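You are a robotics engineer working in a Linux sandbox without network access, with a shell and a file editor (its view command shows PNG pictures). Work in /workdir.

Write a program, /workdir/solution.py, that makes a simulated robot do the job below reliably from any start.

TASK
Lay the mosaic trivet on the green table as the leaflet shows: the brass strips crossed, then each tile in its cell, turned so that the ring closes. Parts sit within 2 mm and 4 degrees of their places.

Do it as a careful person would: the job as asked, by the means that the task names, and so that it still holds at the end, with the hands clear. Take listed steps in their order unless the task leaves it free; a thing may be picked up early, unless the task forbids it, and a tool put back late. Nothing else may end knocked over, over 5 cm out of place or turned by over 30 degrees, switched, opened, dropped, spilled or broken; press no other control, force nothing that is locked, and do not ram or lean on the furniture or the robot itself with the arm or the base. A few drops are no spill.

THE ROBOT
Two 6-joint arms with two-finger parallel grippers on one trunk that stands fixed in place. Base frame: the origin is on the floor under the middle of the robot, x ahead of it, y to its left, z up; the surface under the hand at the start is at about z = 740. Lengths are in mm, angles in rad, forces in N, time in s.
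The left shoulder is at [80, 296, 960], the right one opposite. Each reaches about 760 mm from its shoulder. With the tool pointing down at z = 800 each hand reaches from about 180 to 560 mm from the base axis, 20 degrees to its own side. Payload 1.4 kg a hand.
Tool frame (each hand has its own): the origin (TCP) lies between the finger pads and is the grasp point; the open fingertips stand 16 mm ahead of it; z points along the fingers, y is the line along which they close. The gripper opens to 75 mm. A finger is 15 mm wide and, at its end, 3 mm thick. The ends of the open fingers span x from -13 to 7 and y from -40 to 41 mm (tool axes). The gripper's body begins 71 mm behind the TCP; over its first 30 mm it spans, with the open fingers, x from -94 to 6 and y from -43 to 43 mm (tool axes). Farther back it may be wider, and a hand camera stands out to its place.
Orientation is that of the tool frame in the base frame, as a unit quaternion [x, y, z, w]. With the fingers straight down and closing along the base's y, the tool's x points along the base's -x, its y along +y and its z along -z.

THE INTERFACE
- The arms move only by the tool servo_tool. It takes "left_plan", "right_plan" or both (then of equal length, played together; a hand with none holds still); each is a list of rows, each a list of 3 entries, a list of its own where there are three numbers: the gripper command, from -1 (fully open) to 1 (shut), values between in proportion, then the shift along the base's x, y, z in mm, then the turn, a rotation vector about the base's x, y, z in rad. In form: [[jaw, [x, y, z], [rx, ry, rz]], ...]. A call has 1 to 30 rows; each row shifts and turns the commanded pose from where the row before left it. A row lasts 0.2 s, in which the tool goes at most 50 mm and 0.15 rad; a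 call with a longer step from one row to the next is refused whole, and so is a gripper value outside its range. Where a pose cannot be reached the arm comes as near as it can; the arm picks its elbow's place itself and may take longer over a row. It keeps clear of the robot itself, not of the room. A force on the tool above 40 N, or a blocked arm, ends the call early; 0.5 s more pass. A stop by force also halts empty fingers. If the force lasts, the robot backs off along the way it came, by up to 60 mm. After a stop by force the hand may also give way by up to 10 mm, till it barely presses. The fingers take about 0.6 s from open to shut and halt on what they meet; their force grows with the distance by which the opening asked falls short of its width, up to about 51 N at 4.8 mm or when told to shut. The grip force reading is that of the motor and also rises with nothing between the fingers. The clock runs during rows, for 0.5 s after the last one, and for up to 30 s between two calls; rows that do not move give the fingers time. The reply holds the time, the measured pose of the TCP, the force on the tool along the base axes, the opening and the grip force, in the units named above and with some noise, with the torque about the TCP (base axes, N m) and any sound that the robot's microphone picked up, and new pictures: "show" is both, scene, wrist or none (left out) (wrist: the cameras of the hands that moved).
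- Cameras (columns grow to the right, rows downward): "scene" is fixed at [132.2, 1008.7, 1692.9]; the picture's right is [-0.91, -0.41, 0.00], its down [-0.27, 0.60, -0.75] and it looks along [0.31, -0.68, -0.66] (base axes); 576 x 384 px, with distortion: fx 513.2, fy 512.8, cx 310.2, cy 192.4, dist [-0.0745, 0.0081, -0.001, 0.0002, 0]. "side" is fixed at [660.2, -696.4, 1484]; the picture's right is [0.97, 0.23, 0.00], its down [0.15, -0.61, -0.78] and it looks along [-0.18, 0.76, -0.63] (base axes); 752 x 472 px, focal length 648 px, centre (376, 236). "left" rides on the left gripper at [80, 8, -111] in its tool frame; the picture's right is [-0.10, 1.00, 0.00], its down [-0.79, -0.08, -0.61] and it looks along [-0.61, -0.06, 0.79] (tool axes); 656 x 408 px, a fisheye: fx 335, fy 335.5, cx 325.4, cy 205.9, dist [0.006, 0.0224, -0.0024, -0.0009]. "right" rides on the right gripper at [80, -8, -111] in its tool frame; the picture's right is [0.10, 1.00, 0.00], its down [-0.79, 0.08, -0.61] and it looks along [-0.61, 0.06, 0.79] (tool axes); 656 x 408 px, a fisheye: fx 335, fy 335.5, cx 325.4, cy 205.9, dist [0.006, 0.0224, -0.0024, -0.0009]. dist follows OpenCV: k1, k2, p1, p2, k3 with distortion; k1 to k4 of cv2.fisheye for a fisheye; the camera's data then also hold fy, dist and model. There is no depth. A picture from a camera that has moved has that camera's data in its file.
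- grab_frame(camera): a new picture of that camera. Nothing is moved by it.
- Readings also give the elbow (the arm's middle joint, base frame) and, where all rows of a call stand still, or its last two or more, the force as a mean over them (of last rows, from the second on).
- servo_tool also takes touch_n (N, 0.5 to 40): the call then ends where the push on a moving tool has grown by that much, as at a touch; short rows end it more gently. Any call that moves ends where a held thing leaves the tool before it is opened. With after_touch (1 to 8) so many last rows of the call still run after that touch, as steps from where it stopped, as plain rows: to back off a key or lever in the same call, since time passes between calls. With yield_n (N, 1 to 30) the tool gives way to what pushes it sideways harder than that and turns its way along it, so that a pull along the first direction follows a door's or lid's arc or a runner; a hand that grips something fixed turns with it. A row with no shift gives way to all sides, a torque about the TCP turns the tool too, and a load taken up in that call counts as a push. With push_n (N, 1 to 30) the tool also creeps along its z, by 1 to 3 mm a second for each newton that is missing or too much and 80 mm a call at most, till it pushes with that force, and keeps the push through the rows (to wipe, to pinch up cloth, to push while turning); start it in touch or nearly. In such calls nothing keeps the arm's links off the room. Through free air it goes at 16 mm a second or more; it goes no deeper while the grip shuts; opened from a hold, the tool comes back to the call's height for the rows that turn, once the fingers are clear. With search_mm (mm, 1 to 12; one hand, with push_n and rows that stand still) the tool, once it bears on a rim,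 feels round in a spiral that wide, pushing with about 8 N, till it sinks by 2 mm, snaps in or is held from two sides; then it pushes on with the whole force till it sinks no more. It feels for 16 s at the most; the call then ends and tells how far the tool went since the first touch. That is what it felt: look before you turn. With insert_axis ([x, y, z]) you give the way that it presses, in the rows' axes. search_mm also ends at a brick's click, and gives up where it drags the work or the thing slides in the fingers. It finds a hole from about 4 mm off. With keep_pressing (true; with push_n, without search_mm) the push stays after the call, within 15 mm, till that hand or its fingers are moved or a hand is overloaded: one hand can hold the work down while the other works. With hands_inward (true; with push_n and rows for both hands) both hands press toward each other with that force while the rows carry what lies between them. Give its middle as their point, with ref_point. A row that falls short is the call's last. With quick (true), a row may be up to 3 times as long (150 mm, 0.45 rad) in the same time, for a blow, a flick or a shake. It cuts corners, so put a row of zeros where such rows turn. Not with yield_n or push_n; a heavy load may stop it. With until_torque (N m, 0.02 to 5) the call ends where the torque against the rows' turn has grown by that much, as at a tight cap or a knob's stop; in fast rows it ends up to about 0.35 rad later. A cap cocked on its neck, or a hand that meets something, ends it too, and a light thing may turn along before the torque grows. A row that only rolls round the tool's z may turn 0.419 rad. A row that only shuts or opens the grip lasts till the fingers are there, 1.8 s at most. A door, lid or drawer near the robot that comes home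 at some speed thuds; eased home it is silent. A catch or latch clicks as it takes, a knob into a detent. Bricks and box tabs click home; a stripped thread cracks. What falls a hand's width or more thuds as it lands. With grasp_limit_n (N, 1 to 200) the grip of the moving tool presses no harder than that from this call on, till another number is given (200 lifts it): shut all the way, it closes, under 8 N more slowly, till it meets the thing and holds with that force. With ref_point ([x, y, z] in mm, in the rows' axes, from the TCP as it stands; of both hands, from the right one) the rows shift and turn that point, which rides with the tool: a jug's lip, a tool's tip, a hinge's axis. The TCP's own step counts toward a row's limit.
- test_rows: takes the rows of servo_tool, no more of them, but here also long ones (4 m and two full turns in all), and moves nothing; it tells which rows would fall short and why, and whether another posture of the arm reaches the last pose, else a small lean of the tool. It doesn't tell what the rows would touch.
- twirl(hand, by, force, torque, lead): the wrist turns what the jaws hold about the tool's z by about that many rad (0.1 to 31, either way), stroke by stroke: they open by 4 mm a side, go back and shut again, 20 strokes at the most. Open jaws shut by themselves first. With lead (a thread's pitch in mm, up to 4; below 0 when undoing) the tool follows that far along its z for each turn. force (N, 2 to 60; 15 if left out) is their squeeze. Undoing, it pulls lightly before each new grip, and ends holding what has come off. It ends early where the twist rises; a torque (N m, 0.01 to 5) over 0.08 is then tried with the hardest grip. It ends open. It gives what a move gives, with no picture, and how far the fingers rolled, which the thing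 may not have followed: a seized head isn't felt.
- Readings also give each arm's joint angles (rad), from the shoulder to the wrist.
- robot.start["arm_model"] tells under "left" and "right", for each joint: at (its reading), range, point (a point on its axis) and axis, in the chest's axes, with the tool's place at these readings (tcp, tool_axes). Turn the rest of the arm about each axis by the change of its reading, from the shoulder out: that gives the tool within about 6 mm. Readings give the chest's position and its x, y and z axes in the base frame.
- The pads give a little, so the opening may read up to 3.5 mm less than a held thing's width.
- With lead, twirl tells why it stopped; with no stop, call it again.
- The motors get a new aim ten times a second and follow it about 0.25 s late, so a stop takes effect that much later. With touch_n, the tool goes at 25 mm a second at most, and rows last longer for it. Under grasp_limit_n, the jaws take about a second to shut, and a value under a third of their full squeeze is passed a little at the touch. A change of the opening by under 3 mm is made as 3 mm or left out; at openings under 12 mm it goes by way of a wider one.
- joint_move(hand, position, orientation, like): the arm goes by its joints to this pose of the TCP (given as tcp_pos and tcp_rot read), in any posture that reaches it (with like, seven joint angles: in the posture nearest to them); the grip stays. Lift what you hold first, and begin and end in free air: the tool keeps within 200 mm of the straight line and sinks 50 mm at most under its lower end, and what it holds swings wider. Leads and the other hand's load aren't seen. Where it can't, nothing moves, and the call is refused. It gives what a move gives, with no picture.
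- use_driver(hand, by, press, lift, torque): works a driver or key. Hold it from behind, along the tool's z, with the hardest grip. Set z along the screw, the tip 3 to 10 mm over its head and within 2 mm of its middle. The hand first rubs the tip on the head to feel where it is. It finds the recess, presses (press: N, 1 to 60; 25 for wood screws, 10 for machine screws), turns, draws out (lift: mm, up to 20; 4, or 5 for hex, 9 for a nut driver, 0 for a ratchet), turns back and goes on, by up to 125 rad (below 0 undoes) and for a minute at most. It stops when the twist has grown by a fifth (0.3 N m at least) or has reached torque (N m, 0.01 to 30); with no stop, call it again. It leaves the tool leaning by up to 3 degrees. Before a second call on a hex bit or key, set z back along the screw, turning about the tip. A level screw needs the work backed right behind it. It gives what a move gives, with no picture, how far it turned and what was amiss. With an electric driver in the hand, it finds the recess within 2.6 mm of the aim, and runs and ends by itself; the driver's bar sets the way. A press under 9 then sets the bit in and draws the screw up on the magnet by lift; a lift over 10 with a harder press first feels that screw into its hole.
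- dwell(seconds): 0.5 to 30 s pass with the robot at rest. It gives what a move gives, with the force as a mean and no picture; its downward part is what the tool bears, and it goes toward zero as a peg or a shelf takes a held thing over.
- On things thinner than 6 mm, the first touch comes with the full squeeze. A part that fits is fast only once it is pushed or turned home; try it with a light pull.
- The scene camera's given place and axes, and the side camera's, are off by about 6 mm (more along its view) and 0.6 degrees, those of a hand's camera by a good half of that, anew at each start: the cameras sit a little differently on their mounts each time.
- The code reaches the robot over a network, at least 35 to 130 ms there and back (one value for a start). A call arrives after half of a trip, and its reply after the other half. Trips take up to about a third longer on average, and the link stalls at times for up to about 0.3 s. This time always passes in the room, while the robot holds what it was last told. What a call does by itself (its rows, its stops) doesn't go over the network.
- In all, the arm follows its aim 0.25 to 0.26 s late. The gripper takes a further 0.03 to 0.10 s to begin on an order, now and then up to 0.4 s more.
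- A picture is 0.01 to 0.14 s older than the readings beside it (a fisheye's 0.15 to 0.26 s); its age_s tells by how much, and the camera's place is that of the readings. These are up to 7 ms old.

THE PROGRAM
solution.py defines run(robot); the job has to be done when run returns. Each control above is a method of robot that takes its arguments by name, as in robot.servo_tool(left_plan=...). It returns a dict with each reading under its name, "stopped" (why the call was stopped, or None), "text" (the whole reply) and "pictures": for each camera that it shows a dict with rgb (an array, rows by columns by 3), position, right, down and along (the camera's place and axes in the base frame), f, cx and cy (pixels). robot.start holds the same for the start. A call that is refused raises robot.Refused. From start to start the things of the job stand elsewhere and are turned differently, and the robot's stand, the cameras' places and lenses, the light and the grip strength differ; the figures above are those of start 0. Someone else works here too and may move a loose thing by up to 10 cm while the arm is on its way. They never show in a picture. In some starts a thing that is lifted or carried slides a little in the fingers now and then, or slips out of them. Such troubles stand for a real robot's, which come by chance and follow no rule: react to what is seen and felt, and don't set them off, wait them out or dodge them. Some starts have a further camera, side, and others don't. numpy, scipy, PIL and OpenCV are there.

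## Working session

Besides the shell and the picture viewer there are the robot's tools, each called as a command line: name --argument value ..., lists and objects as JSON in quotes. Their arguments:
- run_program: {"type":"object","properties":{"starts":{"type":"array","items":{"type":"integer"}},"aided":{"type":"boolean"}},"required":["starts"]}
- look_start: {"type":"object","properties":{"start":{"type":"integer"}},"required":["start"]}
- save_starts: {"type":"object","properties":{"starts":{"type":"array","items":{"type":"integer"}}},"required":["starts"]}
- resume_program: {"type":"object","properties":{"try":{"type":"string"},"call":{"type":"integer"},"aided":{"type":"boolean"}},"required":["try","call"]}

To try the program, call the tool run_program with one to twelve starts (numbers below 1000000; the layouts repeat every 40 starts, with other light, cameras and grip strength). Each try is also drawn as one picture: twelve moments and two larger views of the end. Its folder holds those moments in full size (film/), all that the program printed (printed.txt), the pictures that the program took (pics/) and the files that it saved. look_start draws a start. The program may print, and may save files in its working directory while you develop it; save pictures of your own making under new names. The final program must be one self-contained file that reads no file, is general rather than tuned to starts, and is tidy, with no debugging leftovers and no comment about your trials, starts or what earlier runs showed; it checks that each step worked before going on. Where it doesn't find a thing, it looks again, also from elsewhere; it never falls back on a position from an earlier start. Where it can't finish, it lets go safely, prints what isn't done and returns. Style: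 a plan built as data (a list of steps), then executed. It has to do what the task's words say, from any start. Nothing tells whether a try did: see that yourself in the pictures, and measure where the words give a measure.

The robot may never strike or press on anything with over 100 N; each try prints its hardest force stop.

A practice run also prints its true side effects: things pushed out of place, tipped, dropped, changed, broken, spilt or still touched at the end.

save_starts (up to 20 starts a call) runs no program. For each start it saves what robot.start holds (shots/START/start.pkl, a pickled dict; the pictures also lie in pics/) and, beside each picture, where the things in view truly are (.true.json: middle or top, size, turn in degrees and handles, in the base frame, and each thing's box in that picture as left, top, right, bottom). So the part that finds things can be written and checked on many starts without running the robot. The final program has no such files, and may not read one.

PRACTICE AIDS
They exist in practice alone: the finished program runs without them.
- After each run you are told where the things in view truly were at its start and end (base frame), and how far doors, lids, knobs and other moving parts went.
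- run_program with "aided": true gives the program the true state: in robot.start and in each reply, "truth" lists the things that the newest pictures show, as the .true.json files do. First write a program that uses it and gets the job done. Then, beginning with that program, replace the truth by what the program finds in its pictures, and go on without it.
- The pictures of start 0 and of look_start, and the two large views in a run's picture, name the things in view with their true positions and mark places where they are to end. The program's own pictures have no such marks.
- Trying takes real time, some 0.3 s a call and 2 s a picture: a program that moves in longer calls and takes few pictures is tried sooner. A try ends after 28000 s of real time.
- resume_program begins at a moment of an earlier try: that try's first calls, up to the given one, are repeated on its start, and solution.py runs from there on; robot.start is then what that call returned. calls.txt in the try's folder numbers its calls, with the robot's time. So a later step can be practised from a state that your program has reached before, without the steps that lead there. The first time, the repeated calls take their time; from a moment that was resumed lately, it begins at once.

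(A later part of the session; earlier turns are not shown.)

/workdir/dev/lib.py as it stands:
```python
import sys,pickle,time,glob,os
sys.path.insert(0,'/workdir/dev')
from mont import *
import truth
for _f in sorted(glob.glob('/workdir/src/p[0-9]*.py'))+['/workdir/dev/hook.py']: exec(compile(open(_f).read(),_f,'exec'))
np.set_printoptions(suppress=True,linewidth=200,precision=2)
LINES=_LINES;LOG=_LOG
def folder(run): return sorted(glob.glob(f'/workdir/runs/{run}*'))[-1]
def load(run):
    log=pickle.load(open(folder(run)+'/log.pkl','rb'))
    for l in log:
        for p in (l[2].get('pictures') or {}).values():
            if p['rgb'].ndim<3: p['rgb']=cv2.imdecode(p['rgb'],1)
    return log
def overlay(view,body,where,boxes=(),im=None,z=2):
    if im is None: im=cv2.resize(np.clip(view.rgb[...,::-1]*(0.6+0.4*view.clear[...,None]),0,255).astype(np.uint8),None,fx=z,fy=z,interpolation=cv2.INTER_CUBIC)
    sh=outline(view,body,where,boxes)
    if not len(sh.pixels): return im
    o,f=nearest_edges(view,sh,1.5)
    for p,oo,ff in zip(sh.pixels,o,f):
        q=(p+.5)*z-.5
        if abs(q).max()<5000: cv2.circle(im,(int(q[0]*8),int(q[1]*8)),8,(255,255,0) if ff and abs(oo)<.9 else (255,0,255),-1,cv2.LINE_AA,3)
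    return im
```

resume_program --try "034_start0" --call 226

```text
start 0: the program ran to its end; ended at 749 s after 48 calls; force stops 0; side effects: none; picture: runs/037_start0/film.png
truly, at the start (base frame, mm): brass strip middle [508.0, -23.0, 753.0], turned 1.0 degrees; brass strip middle [509.0, -59.0, 753.0], turned 1.0 degrees; brass strip middle [510.0, -95.0, 753.0], turned 1.0 degrees; brass strip middle [510.0, -131.0, 753.0], turned 1.0 degrees; blue mosaic tile middle [422.0, -195.0, 746.0], turned -80.0 degrees; orange mosaic tile middle [400.0, 41.0, 746.0], turned -178.0 degrees; green mosaic tile middle [649.0, 255.0, 746.0], turned 33.0 degrees; red mosaic tile middle [663.0, -105.0, 746.0], turned -116.0 degrees; black mosaic tile middle [453.0, 336.0, 746.0], turned -44.0 degrees; teal mosaic tile middle [364.0, 220.0, 746.0], turned 168.0 degrees; yellow mosaic tile middle [677.0, -22.0, 746.0], turned 170.0 degrees; purple mosaic tile middle [654.0, 413.0, 746.0], turned 131.0 degrees; brown mosaic tile middle [545.0, 398.0, 746.0], turned 56.0 degrees; amber carafe middle [470.0, -280.0, 774.0], turned -90.0 degrees; walnut ring middle [510.0, -404.0, 745.0], turned -86.0 degrees; trivet frame middle [555.0, 110.0, 751.0], turned -90.0 degrees
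truly, at the end (base frame, mm): brass strip middle [557.0, 110.0, 757.0], turned -90.0 degrees; brass strip middle [503.0, 110.0, 757.0], turned -90.0 degrees; brass strip middle [530.0, 137.0, 757.0], turned 0.0 degrees; brass strip middle [530.0, 83.0, 757.0], turned 0.0 degrees; blue mosaic tile middle [422.0, -195.0, 746.0], turned -80.0 degrees; orange mosaic tile middle [400.0, 41.0, 746.0], turned -178.0 degrees; green mosaic tile middle [649.0, 255.0, 746.0], turned 33.0 degrees; red mosaic tile middle [529.0, 165.0, 758.0], turned -90.0 degrees; black mosaic tile middle [530.0, 110.0, 758.0], turned -90.0 degrees; teal mosaic tile middle [530.0, 55.0, 758.0], turned -90.0 degrees; yellow mosaic tile middle [677.0, -22.0, 746.0], turned 170.0 degrees; purple mosaic tile middle [475.0, 110.0, 758.0], turned -90.0 degrees; brown mosaic tile middle [545.0, 398.0, 746.0], turned 56.0 degrees; amber carafe middle [470.0, -280.0, 774.0], turned -90.0 degrees; walnut ring middle [510.0, -404.0, 745.0], turned -86.0 degrees; grounds glass middle [565.0, -280.0, 774.0], turned -90.0 degrees
calls 49 pictures 27 cpu 49
```

```bash
cd /workdir; ls; wc -l src/*; cat build.sh; cat dev/mkres.py; ls runs | tail -20
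```

```text
__pycache__
build.sh
dev
pics
runs
shots
solution.py
src
start0
sum.sh
tr.sh
view
   324 src/p1_model.py
   201 src/p2_vision.py
   122 src/p3_arm.py
   428 src/p4_world.py
   344 src/p5_planner.py
   115 src/p6_motion.py
   673 src/p7_job.py
  2207 total
#!/bin/sh
cd /workdir
if [ "$1" = final ]; then cat src/p*.py | grep -v '#D$' > solution.py; else cat src/p*.py dev/hook.py $2 > solution.py; fi
python -m py_compile solution.py && wc -l solution.py
# mkres.py run call nreplay 'seated parts' 'first step name' nsteps  -> dev/exr.py
from lib import *
run,n,k,done,count=sys.argv[1],int(sys.argv[2]),int(sys.argv[3]),int(sys.argv[4]),int(sys.argv[5])
L=pickle.load(open(folder(run)+'/log.pkl','rb'))
def plain(x):
    if isinstance(x,dict): return {a:plain(b) for a,b in x.items()}
    return np.asarray(x).tolist()
base={key:plain(L[0][2][key]) for key in ('arm_model','chest position','chest axes')}
open('/workdir/dev/exr.py','w').write('''
_BASE=%r
_CALLS=%r
def _run(robot):
    for c in _CALLS: robot.servo_tool(**c)
    still=[[-1,[0,0,0],[0,0,0]]]
    r=robot.servo_tool(left_plan=[[-1,[0,0,20],[0,0,0]]]*2+still*3,right_plan=[[-1,[0,0,20],[0,0,0]]]*2+still*3,show="wrist")
    robot.start={**r,**_BASE}
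    job=Job(robot)
    for arm in job.arms: arm.adrift=True
    for step in PLAN[1:%d]:
        if isinstance(step.subject,str): job.world.frame.take_in(job.world.tiles[step.subject],job.world.tiles[step.subject].home)
        else: job.world.frame.take_in(Strip(None),step.subject)
    for step in PLAN[%d:%d]:
        dbg("STEP",step.name); job.attempt(step)
    job.leave()
'''%(base,[L[i][1] for i in range(n+1,n+1+k)],done+1,done+1,done+1+count))
030_start9
031_start8
032_start8
033_start0
033_start1
033_start13
033_start2
033_start3
033_start7
033_start8
033_start9
034_start0
034_start14
034_start16
034_start17
034_start7
034_start9
035_start0
036_start16
037_start0
```

```bash
cd /workdir; cat src/p1_model.py src/p4_world.py
```

```text
"""Lay the mosaic trivet: cross the brass strips in the frame, then set the nine tiles.

The hand cameras do all the seeing. Models of the frame, the parts and the fingers are
fitted to the edges in their pictures, and the frame doubles as the target on which the
arms are calibrated. Lengths are in mm and angles in rad unless a name says otherwise.
"""
from collections import namedtuple
from functools import lru_cache
from itertools import islice, product

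import cv2
import numpy as np
from scipy import ndimage
from scipy.linalg import block_diag
from scipy.spatial.transform import Rotation

# ---------------------------------------------------------------------------- the job

# Places are given in the frame's axes: origin in the middle of the cork, x to the handle.
PITCH = 54.0
CORK_HEIGHT = 12.0
WALL_HEIGHT = 10.0
WALL_INNER, WALL_OUTER = 80.0, 89.0
HANDLE_MIDDLE, HANDLE_RADIUS = 118.0, 20.0
TILE_HALF = np.array([25.0, 25.0, 6.5])
STRIP_HALF = np.array([83.5, 1.5, 5.0])
STONE = 49.0 / 13

# The white stones of each pattern; the top row lies toward the tile's x, the left toward its y.
PATTERNS = {
    "centre": ("....#####....", ".#..#####..#.", "..#.#####.#..", "...#######...",
               "#############", "#############", "#############", "#############",
               "#############", "...#######...", "..#.#####.#..", ".#..#####..#.",
               "....#####...."),
    "edge": (".............", ".............", ".............", "..#########..",
             "#############", "#############", "##.........##", ".............",
             "......#......", "......#......", "......#......", ".....###.....",
             ".....###....."),
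    "corner": (".............", ".............", ".............", ".............",
               ".............", "##...........", "###..........", "####.........",
               ".####........", "..####.......", "...####......", "....####.....",
               ".....###....."),
}
CELLS = {"centre": (0, 0), "edge": (1, 0), "corner": (1, -1)}

# Each tile's pattern, the quarter turns that take it to its cell, and its colour.
TILES = {
    "black": ("centre", 0, (48, 48, 52)),
    "orange": ("edge", 0, (215, 115, 45)),
    "red": ("edge", 1, (185, 55, 50)),
    "purple": ("edge", 2, (110, 65, 145)),
    "teal": ("edge", 3, (50, 150, 150)),
    "green": ("corner", 0, (75, 150, 65)),
    "blue": ("corner", 1, (70, 100, 175)),
    "yellow": ("corner", 2, (215, 180, 55)),
    "brown": ("corner", 3, (112, 72, 52)),
}
TABLE_COLOUR = np.array([140.0, 165.0, 135.0])

# ---------------------------------------------------------------------------- poses

AHEAD, LEFT, UP = np.eye(3)


def turn(vector):
    return cv2.Rodrigues(np.asarray(vector, float))[0]


def turn_vector(matrix):
    return Rotation.from_matrix(matrix).as_rotvec()


def pose(place=(0, 0, 0), axes=np.eye(3)):
    result = np.eye(4)
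    result[:3, :3], result[:3, 3] = axes, place
    return result


def spin(angle, axis=UP):
    return pose(axes=turn(np.multiply(axis, angle)))


def inverse(frame):
    return pose(-frame[:3, :3].T @ frame[:3, 3], frame[:3, :3].T)


def apply(frame, points):
    return np.asarray(points, float) @ frame[:3, :3].T + frame[:3, 3]


def stepped(frame, step):
    """The pose after a shift and a turn in its own axes."""
    return frame @ pose(step[:3], turn(step[3:]))


def step_between(first, second):
    relative = inverse(first) @ second
    return np.r_[relative[:3, 3], turn_vector(relative[:3, :3])]


def world_step(first, second):
    """The shift and the turn, in the base's axes, from one pose to another."""
    return np.r_[second[:3, 3] - first[:3, 3], turn_vector(second[:3, :3] @ first[:3, :3].T)]


def heading(frame):
    return np.arctan2(frame[1, 0], frame[0, 0])


def uppermost(frame):
    """The quarter turns about a pose's x that make its z point most nearly up."""
    return spin(np.pi / 2 * round(np.arctan2(-frame[2, 1], frame[2, 2]) / (np.pi / 2)), AHEAD)


def levelled(frame):
    return pose(frame[:3, 3]) @ spin(heading(frame)) @ inverse(uppermost(frame))


def unit(vectors):
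    return vectors / np.maximum(np.linalg.norm(vectors, axis=-1, keepdims=True), 1e-9)


def squared_up(axes):
    left, _, right = np.linalg.svd(np.asarray(axes, float))
    return left @ right


def spread(shift, tilt, yaw, height=None):
    """Covariance of a pose in its own axes, from standard deviations in mm and degrees."""
    turns = np.radians([tilt, tilt, yaw])
    return np.diag(np.r_[shift, shift, shift if height is None else height, turns] ** 2)


def in_axes(covariance, axes):
    """A pose's covariance, rewritten for other axes (the columns of the given matrix)."""
    both = np.kron(np.eye(2), axes)
    return both.T @ covariance @ both


# ---------------------------------------------------------------------------- outlines

# Points on edges, each with the edge's direction, a direction to the side that the named
# look belongs to, and a weight.
Edges = namedtuple("Edges", "points along inward looks weights")


def edge_line(start, end, inward, look, count, weight=1.0):
    start, end = np.asarray(start, float), np.asarray(end, float)
    share = (np.arange(count)[:, None] + 0.5) / count
    return Edges(start + (end - start) * share, np.tile(unit(end - start), (count, 1)),
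                 np.tile(inward, (count, 1)), np.full(count, look), np.full(count, weight))


def joined(edge_sets):
    return Edges(*(np.concatenate(field) for field in zip(*edge_sets)))


def chosen(edges, keep):
    return Edges(*(field[keep] for field in edges))


def carried(edges, frame):
    axes = frame[:3, :3].T
    return edges._replace(points=apply(frame, edges.points), along=edges.along @ axes,
                          inward=edges.inward @ axes)


def box_outline(half, eye, look, counts, chamfer, weights=(1, 1, 1)):
    """The silhouette, seen from eye, of a box whose top edges are chamfered."""
    lines = []
    axes = np.eye(3)
    for axis, first, second in product(range(3), (-1, 1), (-1, 1)):
        faces = [axes[(axis + 1) % 3] * first, axes[(axis + 2) % 3] * second]
        middle = (faces[0] + faces[1]) * half
        facing = [face @ (eye - middle) for face in faces]
        if (facing[0] > 0) == (facing[1] > 0):
            continue
        seen, hidden = faces if facing[0] > 0 else faces[::-1]
        if middle[2] > 0:
            middle = middle - chamfer * (seen if sum(facing) > 0 else hidden)
        reach = axes[axis] * (half[axis] - 0.7)
        lines.append(edge_line(middle - reach, middle + reach, -hidden, look, counts[axis],
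                               weights[axis]))
    return joined(lines)


def stones(pattern):
    return np.array([[stone == "#" for stone in row] for row in PATTERNS[pattern]])


def pattern_edges(pattern):
    """The borders between white and coloured stones."""
    white = stones(pattern)
    lines = []
    for (row, column), (down, right) in product(np.argwhere(white), ((0, 1), (1, 0), (0, -1), (-1, 0))):
        if 0 <= row + down < 13 and 0 <= column + right < 13 and not white[row + down, column + right]:
            middle = np.array([(6 - row - down / 2) * STONE, (6 - column - right / 2) * STONE, TILE_HALF[2]])
            reach = np.array([right, -down, 0]) * STONE / 2
            lines.append(edge_line(middle - reach, middle + reach, (down, right, 0), "white", 1))
    return joined(lines)


PATTERN_EDGES = {pattern: pattern_edges(pattern) for pattern in PATTERNS}


def hidden_by(boxes, eye, points):
    """Which points lie behind any of the boxes (pose, half size), as seen from eye."""
    hidden = np.zeros(len(points), bool)
    for frame, half in boxes:
        local = inverse(frame)
        start = apply(local, eye)
        way = apply(local, points) - start + 1e-9
        low, high = (-half - start) / way, (half - start) / way
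        enter, leave = np.minimum(low, high).max(1), np.maximum(low, high).min(1)
        hidden |= (enter < leave) & (leave > 0) & (enter < 1 - 1.0 / np.linalg.norm(way, axis=1))
    return hidden


class Tile:
    half = TILE_HALF

    def __init__(self, colour):
        self.name = f"{colour} tile"
        self.colour = colour
        self.pattern, quarters, _ = TILES[colour]
        cell = np.multiply(CELLS[self.pattern], PITCH)
        self.home = spin(quarters * np.pi / 2) @ pose((*cell, TILE_HALF[2]))
        self.pose = None
        self.seat = None

    def edges(self, eye):
        look = "dark" if self.colour == "black" else self.colour
        outline = box_outline(self.half, eye, look, (12, 12, 3), 0.6)
        return joined([outline, PATTERN_EDGES[self.pattern]]) if eye[2] > self.half[2] else outline


class Strip:
    """A brass strip. Its x runs along it and its z points to the notched side."""
    half = STRIP_HALF
    name = "brass strip"

    def __init__(self, where):
        self.pose = where
        self.seat = None
        self.inspected = False

    @property
    def flat(self):
        return abs(self.pose[2, 1]) > abs(self.pose[2, 2])

    def edges(self, eye):
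        return box_outline(self.half, eye, "glinting brass", (36, 2, 3), 0.8, (1, 3, 2))


class Frame:
    """The trivet's frame, with whatever has been seated in it."""
    wall_half = np.array([(WALL_OUTER - WALL_INNER) / 2, WALL_OUTER, WALL_HEIGHT / 2])
    walls = [spin(quarter * np.pi / 2) @ pose(((WALL_OUTER + WALL_INNER) / 2, 0, WALL_HEIGHT / 2))
             for quarter in range(4)]

    def __init__(self):
        self.pose = None
        self.parts = []

    def take_in(self, part, seat):
        part.seat = seat
        self.parts.append(part)

    def handle(self):
        return self.pose @ pose((HANDLE_MIDDLE - 10, 0, 0)), np.array([HANDLE_RADIUS + 10, HANDLE_RADIUS, WALL_HEIGHT])

    def lies_under(self, points, margin):
        """Whether any of the points is over the frame, taken as so much larger."""
        return np.abs(apply(inverse(self.pose), points))[..., :2].max(-1).min() < WALL_OUTER + margin

    def boxes(self):
        return ([(wall, self.wall_half) for wall in self.walls]
                + [(part.seat, part.half) for part in self.parts])

    def edges(self, eye):
        found = []
        for wall in self.walls:
            edges = box_outline(self.wall_half, apply(inverse(wall), eye), "iron", (0, 44, 0), 0.9)
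            outer, sideways = edges.points[:, 0] > 0, np.abs(edges.points[:, 1])
            at_handle = (wall is self.walls[0]) & (sideways < HANDLE_RADIUS)
            keep = np.where(outer, (edges.points[:, 2] > 0) & ~at_handle,
                            (sideways < WALL_INNER - 3) & (np.abs(sideways - PITCH / 2) > 4))
            edges = edges._replace(looks=np.where(outer, "iron", "grey"))
            found.append(carried(chosen(edges, keep), wall))
        found += [carried(PATTERN_EDGES[part.pattern], part.seat)
                  for part in self.parts if isinstance(part, Tile)]
        edges = joined(found)
        cores = [(wall, self.wall_half - 0.95) for wall in self.walls]
        return chosen(edges, ~hidden_by(cores + self.boxes()[4:], eye, edges.points))


class Fingers:
    """The two fingers in the tool's axes. Corners are given for a finger whose pad is at y = 0."""
    tip_inner, tip_outer, tip_far = (6.3, 0, 16), (6.3, 2.6, 16), (-5.3, 0, 16)
    waist, shoulder, heel = (6.3, 7.45, -11.3), (6.4, 23.7, -50.6), (-54.8, 1.8, -39.5)

    def __init__(self, width):
        self.width = width

    def mirrored(self, points):
        one = np.asarray(points, float) + (0, self.width / 2, 0)
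        return one, one * (1, -1, 1)

    def edges(self, eye):
        one = joined([edge_line((6.3, 0.9, 15.8), (6.3, 1.9, 15.8), -UP, "dark", 1, 3.0),
                      edge_line(self.tip_outer, self.waist, (0, -1, 0), "dark", 12),
                      chosen(edge_line(self.waist, self.shoulder, (0, -1, 0), "dark", 16), slice(1, 13)),
                      chosen(edge_line(self.tip_far, self.heel, (0, 1, 0), "dark", 24), slice(1, 20))])
        one = carried(one, pose((0, self.width / 2, 0)))
        return joined([one, carried(one, np.diag([1.0, -1.0, 1.0, 1.0]))])

    def hulls(self):
        """Convex pieces that together cover the fingers and the gripper's body."""
        tip = [self.tip_inner, self.tip_outer, self.tip_far, self.waist, (6.3, 0, -11), (-30, 0, -11)]
        root = [self.waist, (6.3, 0, -11), (-30, 0, -11), self.shoulder, (7, 26, -62), (7, 0, -62),
                (-75, 0, -62)]
        body = list(product((-94, 8), np.linspace(-60, 60, 9), (-100, -59)))
        return [*self.mirrored(tip), *self.mirrored(root), np.array(body)]


# ---------------------------------------------------------------------------- finding things

ZERO_SPREAD = np.array([0.015, 0.03, 0.04, 0.06, 0.025, 0.045])
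PLAY_SPREAD = np.array([0.005, 0.003, 0.004, 0.004, 0.005, 0.007])
STRIP_LINE = np.outer(np.linspace(-80, 80, 17), AHEAD)

# Ways in which a strip may rest: how high its underside is over the table, and how much it may slope (degrees).
STANDING_RESTS = ((0, 2), (8, 2), (8, 6))
FLAT_RESTS = ((0, 2), (12.5, 5), (22, 2))
RESTS_ON_FRAME = ((22, 1.5), (17, 4), (12, 7))


class Grid:
    """A lattice over the table, for pictures redrawn as if seen from straight above."""

    def __init__(self, step, low=(130, -620), high=(880, 560)):
        self.step, self.low = step, np.array(low, float)
        self.places = np.stack(np.meshgrid(*(np.arange(a, b, step) for a, b in zip(low, high)),
                                           indexing="ij"), 2)

    def points(self, height):
        return np.dstack([self.places, np.full(self.places.shape[:2], height)])

    def index(self, points):
        cells = np.round((points[..., :2] - self.low) / self.step).astype(int)
        return tuple(np.clip(cells[..., axis], 0, self.places.shape[axis] - 1) for axis in range(2))

    def stencil(self, radius, angle):
        """Coordinates, in axes turned by the angle, of the lattice points round a centre."""
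        span = np.arange(-round(radius / self.step), round(radius / self.step) + 1) * self.step
        x, y = np.meshgrid(span, span, indexing="ij")
        return x * np.cos(angle) + y * np.sin(angle), y * np.cos(angle) - x * np.sin(angle)

    def peaks(self, scores, angles, least, apart):
        """Local maxima over place and angle as (score, x, y, angle), best first."""
        best = np.max(scores, 0)
        tops = (best > least) & (best == ndimage.maximum_filter(best, round(2 * apart / self.step) + 1))
        return sorted(((best[i, j], *self.places[i, j], angles[np.argmax([s[i, j] for s in scores])])
                       for i, j in np.argwhere(tops)), reverse=True)


def correlate(image, kernel):
    return cv2.filter2D(image, -1, kernel.astype(np.float32), borderType=cv2.BORDER_CONSTANT)


def frame_candidates(view, table):
    """Places where the picture shows a dark square ring of the frame's size."""
    grid, angles = Grid(4), np.radians(np.arange(-45, 45, 5))
    pixels = view.project(grid.points(table + CORK_HEIGHT + WALL_HEIGHT - 2))
< truncated lines 375-491 >
...(ndimage.uniform_filter1d(odd, 6).reshape(2, -1), 0))
        strengths.append(both[np.abs(along[:len(both)] + PITCH / 2) < 3].max() + 4)
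    return np.log(strengths[0] / strengths[1])


class Clutter:
    """Whatever else is on the table. Dark patches count as flat, all others as tall."""
    flat, tall = 12.0, 100.0

    def __init__(self):
        self.grid = Grid(6)
        self.bare = np.zeros(self.grid.places.shape[:2], bool)
        self.darkness = np.zeros(self.bare.shape)
        self.to_covered = self.to_tall = self.to_edge = np.full(self.bare.shape, np.inf)

    def note(self, view, table):
        soft = cv2.GaussianBlur(view.rgb, (0, 0), 1.2)
        red, green, blue = np.moveaxis(soft, 2, 0)
        rough = np.linalg.norm(cv2.morphologyEx(np.log(soft + 30), cv2.MORPH_GRADIENT, np.ones((3, 3))), axis=2)
        bare = ((green > red) & (green < 1.4 * red) & (green > blue) & (green < 1.5 * blue)
                & (green > 50) & (rough < 0.075) & (view.clear > 0))
        labels, _ = ndimage.label(ndimage.binary_opening(bare, iterations=3))
        bare = (labels > 0) & (np.bincount(labels.ravel()) > 1500)[labels]
        dark = (soft.max(2) < 115) & (np.ptp(soft, axis=2) < 0.4 * soft.max(2)) & (red < 1.2 * blue)
        layers = np.dstack([bare, view.clear * (dark - 0.4)]).astype(np.float32)
        bare, darkness = np.moveaxis(sample(layers, view.project(self.grid.points(table))), 2, 0)
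        self.bare |= bare > 0.99
        self.darkness += darkness

    def redraw(self, known):
        """Leave out the known things (pose, half size) and work out the distances to the rest."""
        for where, half in known:
            local = apply(inverse(where), self.grid.points(where[2, 3]))
            self.bare |= (np.abs(local) < half + 7).all(2)
        labels, _ = ndimage.label(self.bare)
        top = np.argwhere(labels == np.argmax(np.bincount(labels[self.bare])))
        beyond = cv2.fillConvexPoly(np.ones(labels.shape, np.uint8), cv2.convexHull(top[:, ::-1].astype(np.int32)), 0)
        covered = ndimage.binary_opening(~self.bare, iterations=2)
        tall = ndimage.binary_opening(covered & (self.darkness <= 0), iterations=2)
        tall &= self.grid.places[..., 0] > 210
        self.to_covered, self.to_tall, self.to_edge = (
            self.grid.step * (ndimage.distance_transform_edt(~area) - ndimage.distance_transform_edt(area))
            for area in (covered, tall, beyond > 0))

    def gaps(self, points, table):
        """How far each point is from the flat things and from the tall ones."""
        cells, heights = self.grid.index(points), points[..., 2] - table
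        return (np.maximum(self.to_covered[cells], heights - self.flat),
                np.maximum(self.to_tall[cells] - 10, heights - self.tall))


class World:
    """What is known of the table, the frame and the parts, and the arms' calibration."""

    def __init__(self, start):
        self.arms = {hand: Arm(start, hand) for hand in HANDS}
        self.table = 740.0
        self.frame = Frame()
        self.tiles = {colour: Tile(colour) for colour in TILES}
        self.strips = []
        self.clutter = Clutter()
        self.covariance = self.first_covariance()

    def first_covariance(self):
        """Doubt about each arm's errors and the frame's pose. Mid-table, a tool's place reads nearly true."""
        blocks = []
        for arm in self.arms.values():
            jacobian = arm.calibrated(arm.solve(hand_pose((450, 260 * arm.side, 860), 0, 0))[0])[1]
            causes = np.diag(np.r_[ZERO_SPREAD, 7, 7, 6])
            causes[6:, :6] = -jacobian[:3] * ZERO_SPREAD
            blocks.append(causes @ causes.T)
        return block_diag(*blocks, spread(40, 0.1, 10, height=2))

    def loose_parts(self):
        held = [arm.held for arm in self.arms.values()]
        return [part for part in [*self.tiles.values(), *self.strips]
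                if part.pose is not None and part not in self.frame.parts and part not in held]

    def astray(self, part):
        """Whether a loose part lies on the frame."""
        return self.frame.lies_under(apply(part.pose, part_points(part)), -4)

    def boxes(self, without=None):
        """Everything known that can hide something else or be in its way."""
        return ([(self.frame.pose @ where, half) for where, half in self.frame.boxes()]
                + [(part.pose, part.half) for part in self.loose_parts() if part is not without])

    def redraw_clutter(self):
        self.clutter.redraw([(self.frame.pose, np.full(3, WALL_OUTER)), self.frame.handle()] + self.boxes())

    def frame_sensitivity(self, arm, joints):
        """How the frame's apparent pose depends on the filter's state, and its scatter from joint play."""
        tool, jacobian = arm.calibrated(joints)
        lever, axes = self.frame.pose[:3, 3] - tool[:3, 3], self.frame.pose[:3, :3]
        by_joints = -np.vstack([axes.T @ (jacobian[:3] + np.cross(jacobian[3:].T, lever).T),
                                axes.T @ jacobian[3:]])
        by_arm = np.c_[by_joints, np.vstack([-axes.T, np.zeros((3, 3))])]
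        sensitivity = np.hstack([by_arm * (hand == arm.hand) for hand in HANDS] + [np.eye(6)])
        return sensitivity, by_joints * PLAY_SPREAD ** 2 @ by_joints.T + spread(0.5, 0.1, 0.1)

    def calibrate(self, arm, joints, view, seen):
        """Take in a fit of the frame: refine the joint offsets and the frame's pose, and place the camera."""
        sensitivity, scatter = self.frame_sensitivity(arm, joints)
        expected = sensitivity @ self.covariance @ sensitivity.T + scatter
        weight = seen.information @ np.linalg.inv(expected @ seen.information + np.eye(6))
        gain = self.covariance @ sensitivity.T @ weight
        surprise = step_between(self.frame.pose, seen.pose)
        dbg("    frame sup %.2f vis %.2f chi %.1f" % (seen.support, seen.visible, surprise @ weight @ surprise))  #D
        if surprise @ weight @ surprise > 25:
            return False
        change = gain @ surprise
        self.covariance = self.covariance - gain @ sensitivity @ self.covariance
        self.covariance = (self.covariance + self.covariance.T) / 2
        for index, hand in enumerate(HANDS):
            self.arms[hand].errors = self.arms[hand].errors + change[9 * index:9 * index + 9]
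        apparent = stepped(self.frame.pose, expected @ weight @ surprise)
        self.frame.pose = stepped(self.frame.pose, change[18:])
        self.table = self.frame.pose[2, 3] - CORK_HEIGHT
        view.eye = self.frame.pose @ inverse(apparent) @ view.eye
        return True

    def sight_frame(self, arm, joints, view, boxes=(), doubt=0.0, least=(0.55, 0.12)):
        """Fit the frame where it is expected and calibrate on it. Tells whether it was there."""
        sensitivity, scatter = self.frame_sensitivity(arm, joints)
        expected = sensitivity @ self.covariance @ sensitivity.T + 2 * scatter + doubt
        seen = fit(view, self.frame, self.frame.pose, expected, boxes)
        show(view, self.frame, seen, boxes, "frame")  #D
        if seen.support < least[0] or seen.visible < least[1]:
            return False
        self.covariance[18:, 18:] += doubt
        return self.calibrate(arm, joints, view, seen)

    def frame_fits(self, shots):
        """Each arm's best fit of the frame, wherever that is, in its pictures (arm, joints, view)."""
        body, fits = Frame(), []
        for shot in shots:
            view = shot[2]
            for _, x, y, angle in frame_candidates(view, self.table)[:2]:
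                where = pose((x, y, self.table + CORK_HEIGHT)) @ spin(angle)
                seen = fit(view, body, where, spread(7, 4, 3, 14))
                distance = np.linalg.norm((view.eye - seen.pose)[:3, 3])
                if seen.support > 0.65 and seen.visible > 0.25:
                    fits.append((seen.support ** 3 * seen.visible ** 0.3 / distance ** 0.5, seen, shot))
                    break
        best = {}
        for _, seen, shot in sorted(fits, key=lambda entry: -entry[0]):
            best.setdefault(shot[0], (inverse(shot[2].eye) @ seen.pose, seen, shot))
        return list(best.values())

    def find_frame(self, shots):
        """Find the frame and its handle, and calibrate the arms on it. Tells whether it was found."""
        fits = self.frame_fits(shots)
        if not fits:
            return False
        first, known = fits[0][1].pose, self.frame.pose is not None
        first = first @ quarter_toward(first, self.frame.pose if known else first)
        self.frame.pose = pose((*first[:2, 3], self.table + CORK_HEIGHT)) @ spin(heading(first))
        for _ in range(1 if known else 2):
            fresh = self.first_covariance()
            self.covariance = block_diag(self.covariance[:18, :18], fresh[18:, 18:]) if known else fresh
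            for local, seen, (arm, joints, view) in fits:
                view.eye = arm.tool_at(joints) @ arm.mount
                quarter = quarter_toward(view.eye @ local, self.frame.pose)
                self.calibrate(arm, joints, view, Fit(
                    view.eye @ local @ quarter, in_axes(seen.information, quarter[:3, :3]), 1, 1))
        placed = {}
        for arm, joints, view in sorted(shots, key=lambda shot: np.linalg.norm((shot[2].eye - first)[:3, 3])):
            view.eye = arm.tool_at(joints) @ arm.mount
            if self.sight_frame(arm, joints, view, least=(0.7, 0.25)):
                placed[view] = inverse(self.frame.pose) @ view.eye
        for arm, joints, view in shots:
            view.eye = self.frame.pose @ placed[view] if view in placed else arm.tool_at(joints) @ arm.mount
        evidence = sum((handle_evidence(view, self.frame.pose) for view in placed), np.zeros(4))
        quarter = spin(np.argmax(evidence) * np.pi / 2)
        self.frame.pose = self.frame.pose @ quarter
        axes = block_diag(np.eye(18), quarter[:3, :3], quarter[:3, :3])
        self.covariance = axes.T @ self.covariance @ axes
        dbg("frame", len(placed), self.frame.pose[:3, 3], np.degrees(heading(self.frame.pose)), evidence)  #D
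        return evidence.max() > 5

    def find_tiles(self, views, height):
        """Look all over the pictures for the tiles whose place isn't known, lying so high over the table."""
        wanted, best = {colour: tile for colour, tile in self.tiles.items() if tile.pose is None}, {}
        patterns = {tile.pattern for tile in wanted.values()}
        doubt = spread(3, 6, 5, 5) if height else spread(2.5, 1, 5, 3)
        for view in views if wanted else ():
            eye, taken = view.eye[:3, 3], []
            grid = Grid(2.5, eye[:2] - 260, eye[:2] + 340)
            for _, pattern, where in tile_candidates(view, self.table + height, grid, patterns)[:14]:
                colour, mismatch = tile_colour(view, pattern, where)
                if (colour not in wanted or mismatch > 35 or not height and self.frame.lies_under(where[:3, 3], 15)
                        or any(np.linalg.norm(other - where[:3, 3]) < 40 for other in taken)):
                    continue
                seen = fit(view, wanted[colour], where, doubt, self.boxes())
                merit = seen.support * seen.visible / np.sqrt(np.linalg.norm(seen.pose[:3, 3] - eye))
                if seen.support > 0.58 and merit > best.get(colour, (0, None))[0]:
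                    best[colour] = merit, seen.pose
                if seen.support > 0.58:
                    taken.append(seen.pose[:3, 3])
        for colour, (_, where) in best.items():
            wanted[colour].pose = where

    def find_again(self, tile, view):
        """Look all over a picture for a tile on the table. Tells whether it was found."""
        earlier, tile.pose = tile.pose, None
        self.find_tiles([view], 0)
        found = tile.pose is not None
        tile.pose = tile.pose if found else earlier
        return found

    def fit_strip(self, view, seed, flat, boxes):
        """The best fit near the seed of a strip that lies flat or stands on edge, on the table or on something."""
        way, lying = seed[:3, 3] - view.eye[:3, 3], spin(flat * np.pi / 2, AHEAD)

        def resting(height):
            middle = self.table + height + STRIP_HALF[1 if flat else 2]
            return pose(seed[:3, 3] + way / way[2] * (middle - seed[2, 3])) @ spin(heading(seed)) @ lying

        on_frame = self.frame.lies_under(apply(resting(0), STRIP_LINE), -12)
        best = Fit(seed, None, 0.0, 0.0)
        for index, (height, slope) in enumerate(RESTS_ON_FRAME if on_frame else FLAT_RESTS if flat else STANDING_RESTS):
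            doubt = np.diag(np.r_[12, 5, 2.5, np.radians([2, slope, 2.5])] ** 2)
            seen = fit(view, Strip(seed), resting(height), in_axes(doubt, lying[:3, :3]), boxes)
            best = max(best, seen, key=lambda other: other.support)
            if index and not 0.25 < best.support < 0.9:
                break
        return best

    def find_strips(self, views):
        """Look for the strips that aren't seated yet."""
        found = []
        for score, seed in strip_candidates(views, self.table, Grid(2, (150, -600), (820, 500)))[:14]:
            line = apply(seed, STRIP_LINE)
            cells = self.clutter.grid.index(line)
            seated = any(np.abs(apply(inverse(self.frame.pose @ part.seat), line)[:, 1]).max() < 14
                         for part in self.frame.parts if isinstance(part, Strip))
            if seated or np.median(self.clutter.to_edge[cells]) < 20:
                continue
            shown = sorted(views, key=lambda view: -telling(view, seed))[:2]
            ways = [[self.fit_strip(view, seed, flat, self.boxes()) for view in shown] for flat in (False, True)]
            seen = max(max(ways, key=lambda fits: sum(seen.support for seen in fits)),
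                       key=lambda seen: seen.support * seen.visible ** 0.3)
            merit = score * seen.support ** 3 * (0.3 + np.mean(self.clutter.to_tall[cells] > 6))
            dbg("  strip?", "%.2f %.2f %.2f" % (merit, score, seen.support), seen.pose[:3, 3], [[round(100 * f.support) for f in w] for w in ways])  #D
            if seen.support > 0.7 and merit > 0.15:
                found.append((merit, seen.pose))
        missing = 4 - sum(isinstance(part, Strip) for part in self.frame.parts)
        self.strips = [Strip(where) for _, where in sorted(found, key=lambda pair: -pair[0])[:missing]]

    def find_parts(self, views):
        """Find every part that isn't seated, and map the rest of what is on the table."""
        self.strips = []
        for tile in self.tiles.values():
            if tile not in self.frame.parts:
                tile.pose = None
        for height in (0, CORK_HEIGHT, CORK_HEIGHT + WALL_HEIGHT):
            self.find_tiles(views, height)
        self.clutter = Clutter()
        for view in views:
            self.clutter.note(view, self.table)
        self.redraw_clutter()
        self.find_strips(views)
```

```bash
cd /workdir; sed -n 48,172p src/p4_world.py
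```

```text
    """Places where the picture shows a dark square ring of the frame's size."""
    grid, angles = Grid(4), np.radians(np.arange(-45, 45, 5))
    pixels = view.project(grid.points(table + CORK_HEIGHT + WALL_HEIGHT - 2))
    clear = sample(view.clear, pixels)
    dark = sample((view.rgb.max(2) < 0.55 * TABLE_COLOUR[1]).astype(np.float32), pixels) * clear
    dark = cv2.GaussianBlur(dark, (0, 0), 0.8)
    scores = []
    for angle in angles:
        radius = np.max(np.abs(grid.stencil(148, angle)), 0)
        ring, beside = np.abs(radius - 84) < 5, np.abs(np.abs(radius - 84) - 17) < 4
        scores.append(correlate(dark, ring / ring.sum() - beside / beside.sum()))
    return grid.peaks(scores, angles, 0.25, 40)[:2]


def quarter_toward(square, other):
    """The whole quarter turns that bring a square's heading nearest to another's."""
    return spin(np.pi / 2 * round((heading(other) - heading(square)) / (np.pi / 2)))


def handle_evidence(view, frame):
    """How much each of the frame's four sides seems to carry the ring handle."""
    around = np.linspace(-2, 2, 16)
    circle = np.c_[np.cos(around), np.sin(around), np.zeros(16)]
    evidence = []
    for quarter in range(4):
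        middle = frame @ spin(quarter * np.pi / 2) @ pose((HANDLE_MIDDLE, 0, WALL_HEIGHT - 2))
        pixels = view.project(apply(middle, [circle * (HANDLE_RADIUS + more) for more in (-4, 12)]))
        ring, outside = sample(view.look("dark"), pixels)
        clear = sample(view.clear, pixels).min(0) > 0.99
        evidence.append((np.tanh(ring - outside) * clear).sum())
    return np.array(evidence)


def tile_candidates(view, table, grid, patterns=PATTERNS):
    """Places where a tile's pattern shows, as (score, pattern, pose)."""
    pixels = view.project(grid.points(table + 2 * TILE_HALF[2]))
    clear = sample(view.clear, pixels)
    light = np.minimum(sample(cv2.GaussianBlur(view.rgb.min(2), (0, 0), 0.8), pixels), 220) * clear
    scores, angles = {pattern: [] for pattern in patterns}, {pattern: [] for pattern in patterns}
    for angle in np.radians(np.arange(0, 90, 15)):
        x, y = grid.stencil(35, angle)
        inside = np.maximum(np.abs(x), np.abs(y)) < 24
        mean, square, seen = (correlate(image, inside / inside.sum()) for image in (light, light ** 2, clear))
        scale = (seen > 0.9) / np.sqrt((np.maximum(square - mean ** 2, 0) + 150) * inside.sum())
        for pattern in patterns:
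            white = cv2.GaussianBlur(np.kron(stones(pattern), np.ones((4, 4))), (0, 0), 1.5)
            kernel = ndimage.map_coordinates(white, 25.5 - 4 * np.array([x, y]) / STONE, order=1, mode="nearest")
            kernel = (kernel - kernel[inside].mean()) * inside
            for quarter in range(1 if pattern == "centre" else 4):
                scores[pattern].append(correlate(light, np.rot90(kernel, quarter) / np.linalg.norm(kernel)) * scale)
                angles[pattern].append(angle + quarter * np.pi / 2)
    found = [(score, pattern, pose((x, y, table + TILE_HALF[2])) @ spin(angle)) for pattern in patterns
             for score, x, y, angle in grid.peaks(scores[pattern], angles[pattern], 0.66, 14)]
    return sorted(found, key=lambda candidate: -candidate[0])


def tile_colour(view, pattern, where):
    """The tile with this pattern whose colour is nearest to what shows there, and how far off that is."""
    plain = ndimage.binary_erosion(~stones(pattern), border_value=pattern == "centre")
    points = np.array([((6 - row) * STONE, (6 - column) * STONE, TILE_HALF[2])
                       for row, column in np.argwhere(plain)])
    seen = np.median(sample(view.rgb, view.project(apply(where, points))[None])[0], 0)
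    distances = {}
    for name, (its_pattern, _, colour) in TILES.items():
        if its_pattern == pattern:
            # Light scales a colour, and sheen adds white to it.
            mix = np.c_[colour, np.full(3, 100.0)]
            amounts = np.linalg.solve(mix.T @ mix + np.diag([600, 400]), mix.T @ seen + (600, 0))
            distances[name] = np.sqrt(np.sum((mix @ amounts - seen) ** 2) + 600 * (amounts[0] - 1) ** 2
                                      + 400 * min(amounts[1], 0) ** 2 * 9)
    name = min(distances, key=distances.get)
    return name, distances[name]


def strip_candidates(views, table, grid):
    """Places where the pictures show a brass line of a strip's length, as (score, pose)."""
    points = grid.points(table + 9)
    total, weight = np.zeros((2, *points.shape[:2]), np.float32)
    for view in views:
        pixels, way = view.project(points), view.eye[:3, 3] - points
        share = sample(view.clear, pixels) * (200 * way[..., 2] / (way ** 2).sum(2)) ** 4
        total += share * np.clip(sample(view.look("brass"), pixels) - 0.6, 0, 1.5)
        weight += share
    brass = total / (weight + 1e-4)
    angles = np.radians(np.arange(-90, 90, 3))
    scores = []
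    for angle in angles:
        x, y = grid.stencil(96, angle)
        line = np.clip(4 - np.abs(y), 0, 2) * (np.abs(x) < 82)
        ends = (np.abs(y) < 4) * (np.abs(np.abs(x) - 90) < 4)
        flanks = [(np.abs(side * y - 13) < 3) * (np.abs(x) < 82) for side in (-1, 1)]
        middle = correlate(brass, line / line.sum() - 0.1 * ends / ends.sum())
        scores.append(middle - np.maximum(*(correlate(brass, flank / flank.sum()) for flank in flanks)))
    found = []
    for score, x, y, angle in grid.peaks(scores, angles, 0.2, 10):
        where = pose((x, y, table + 9)) @ spin(angle)
        line = apply(where, STRIP_LINE)
        shared = [(np.abs(apply(inverse(other), line)[:, :2]) < (88, 9)).all(1).sum() for _, other in found]
        if max(shared, default=0) < 6:
            found.append((score, where))
    return found


def telling(view, seed):
    """How well a picture shows a strip, and whether it lies flat or stands."""
    line, eye = apply(seed, STRIP_LINE), apply(inverse(seed), view.eye[:3, 3])
    aside, above = np.abs(unit(eye[1:]))
    return sample(view.clear, view.project(line)[None]).mean() ** 2 * (0.4 + abs(above - aside)) / (eye @ eye)


def notch_evidence(view, where):
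    """Above zero if the strip's notches show toward its z, below zero if they show opposite."""
    face = np.sign(apply(inverse(where), view.eye[:3, 3])[1]) * STRIP_HALF[1]
    along = np.arange(-54, 54, 0.5)
    strengths = []
    for side in (1, -1):
        points = np.stack(np.broadcast_arrays(along, face, side * np.array([[2.0], [3.0], [4.0]])), 2)
        colours = sample(view.rgb, view.project(apply(where, points))).mean(0)
        odd = np.linalg.norm(colours - ndimage.median_filter(colours, (41, 1), mode="nearest"), axis=1)
        both = np.sqrt(np.prod(ndimage.uniform_filter1d(odd, 6).reshape(2, -1), 0))
        strengths.append(both[np.abs(along[:len(both)] + PITCH / 2) < 3].max() + 4)
    return np.log(strengths[0] / strengths[1])


class Clutter:
```

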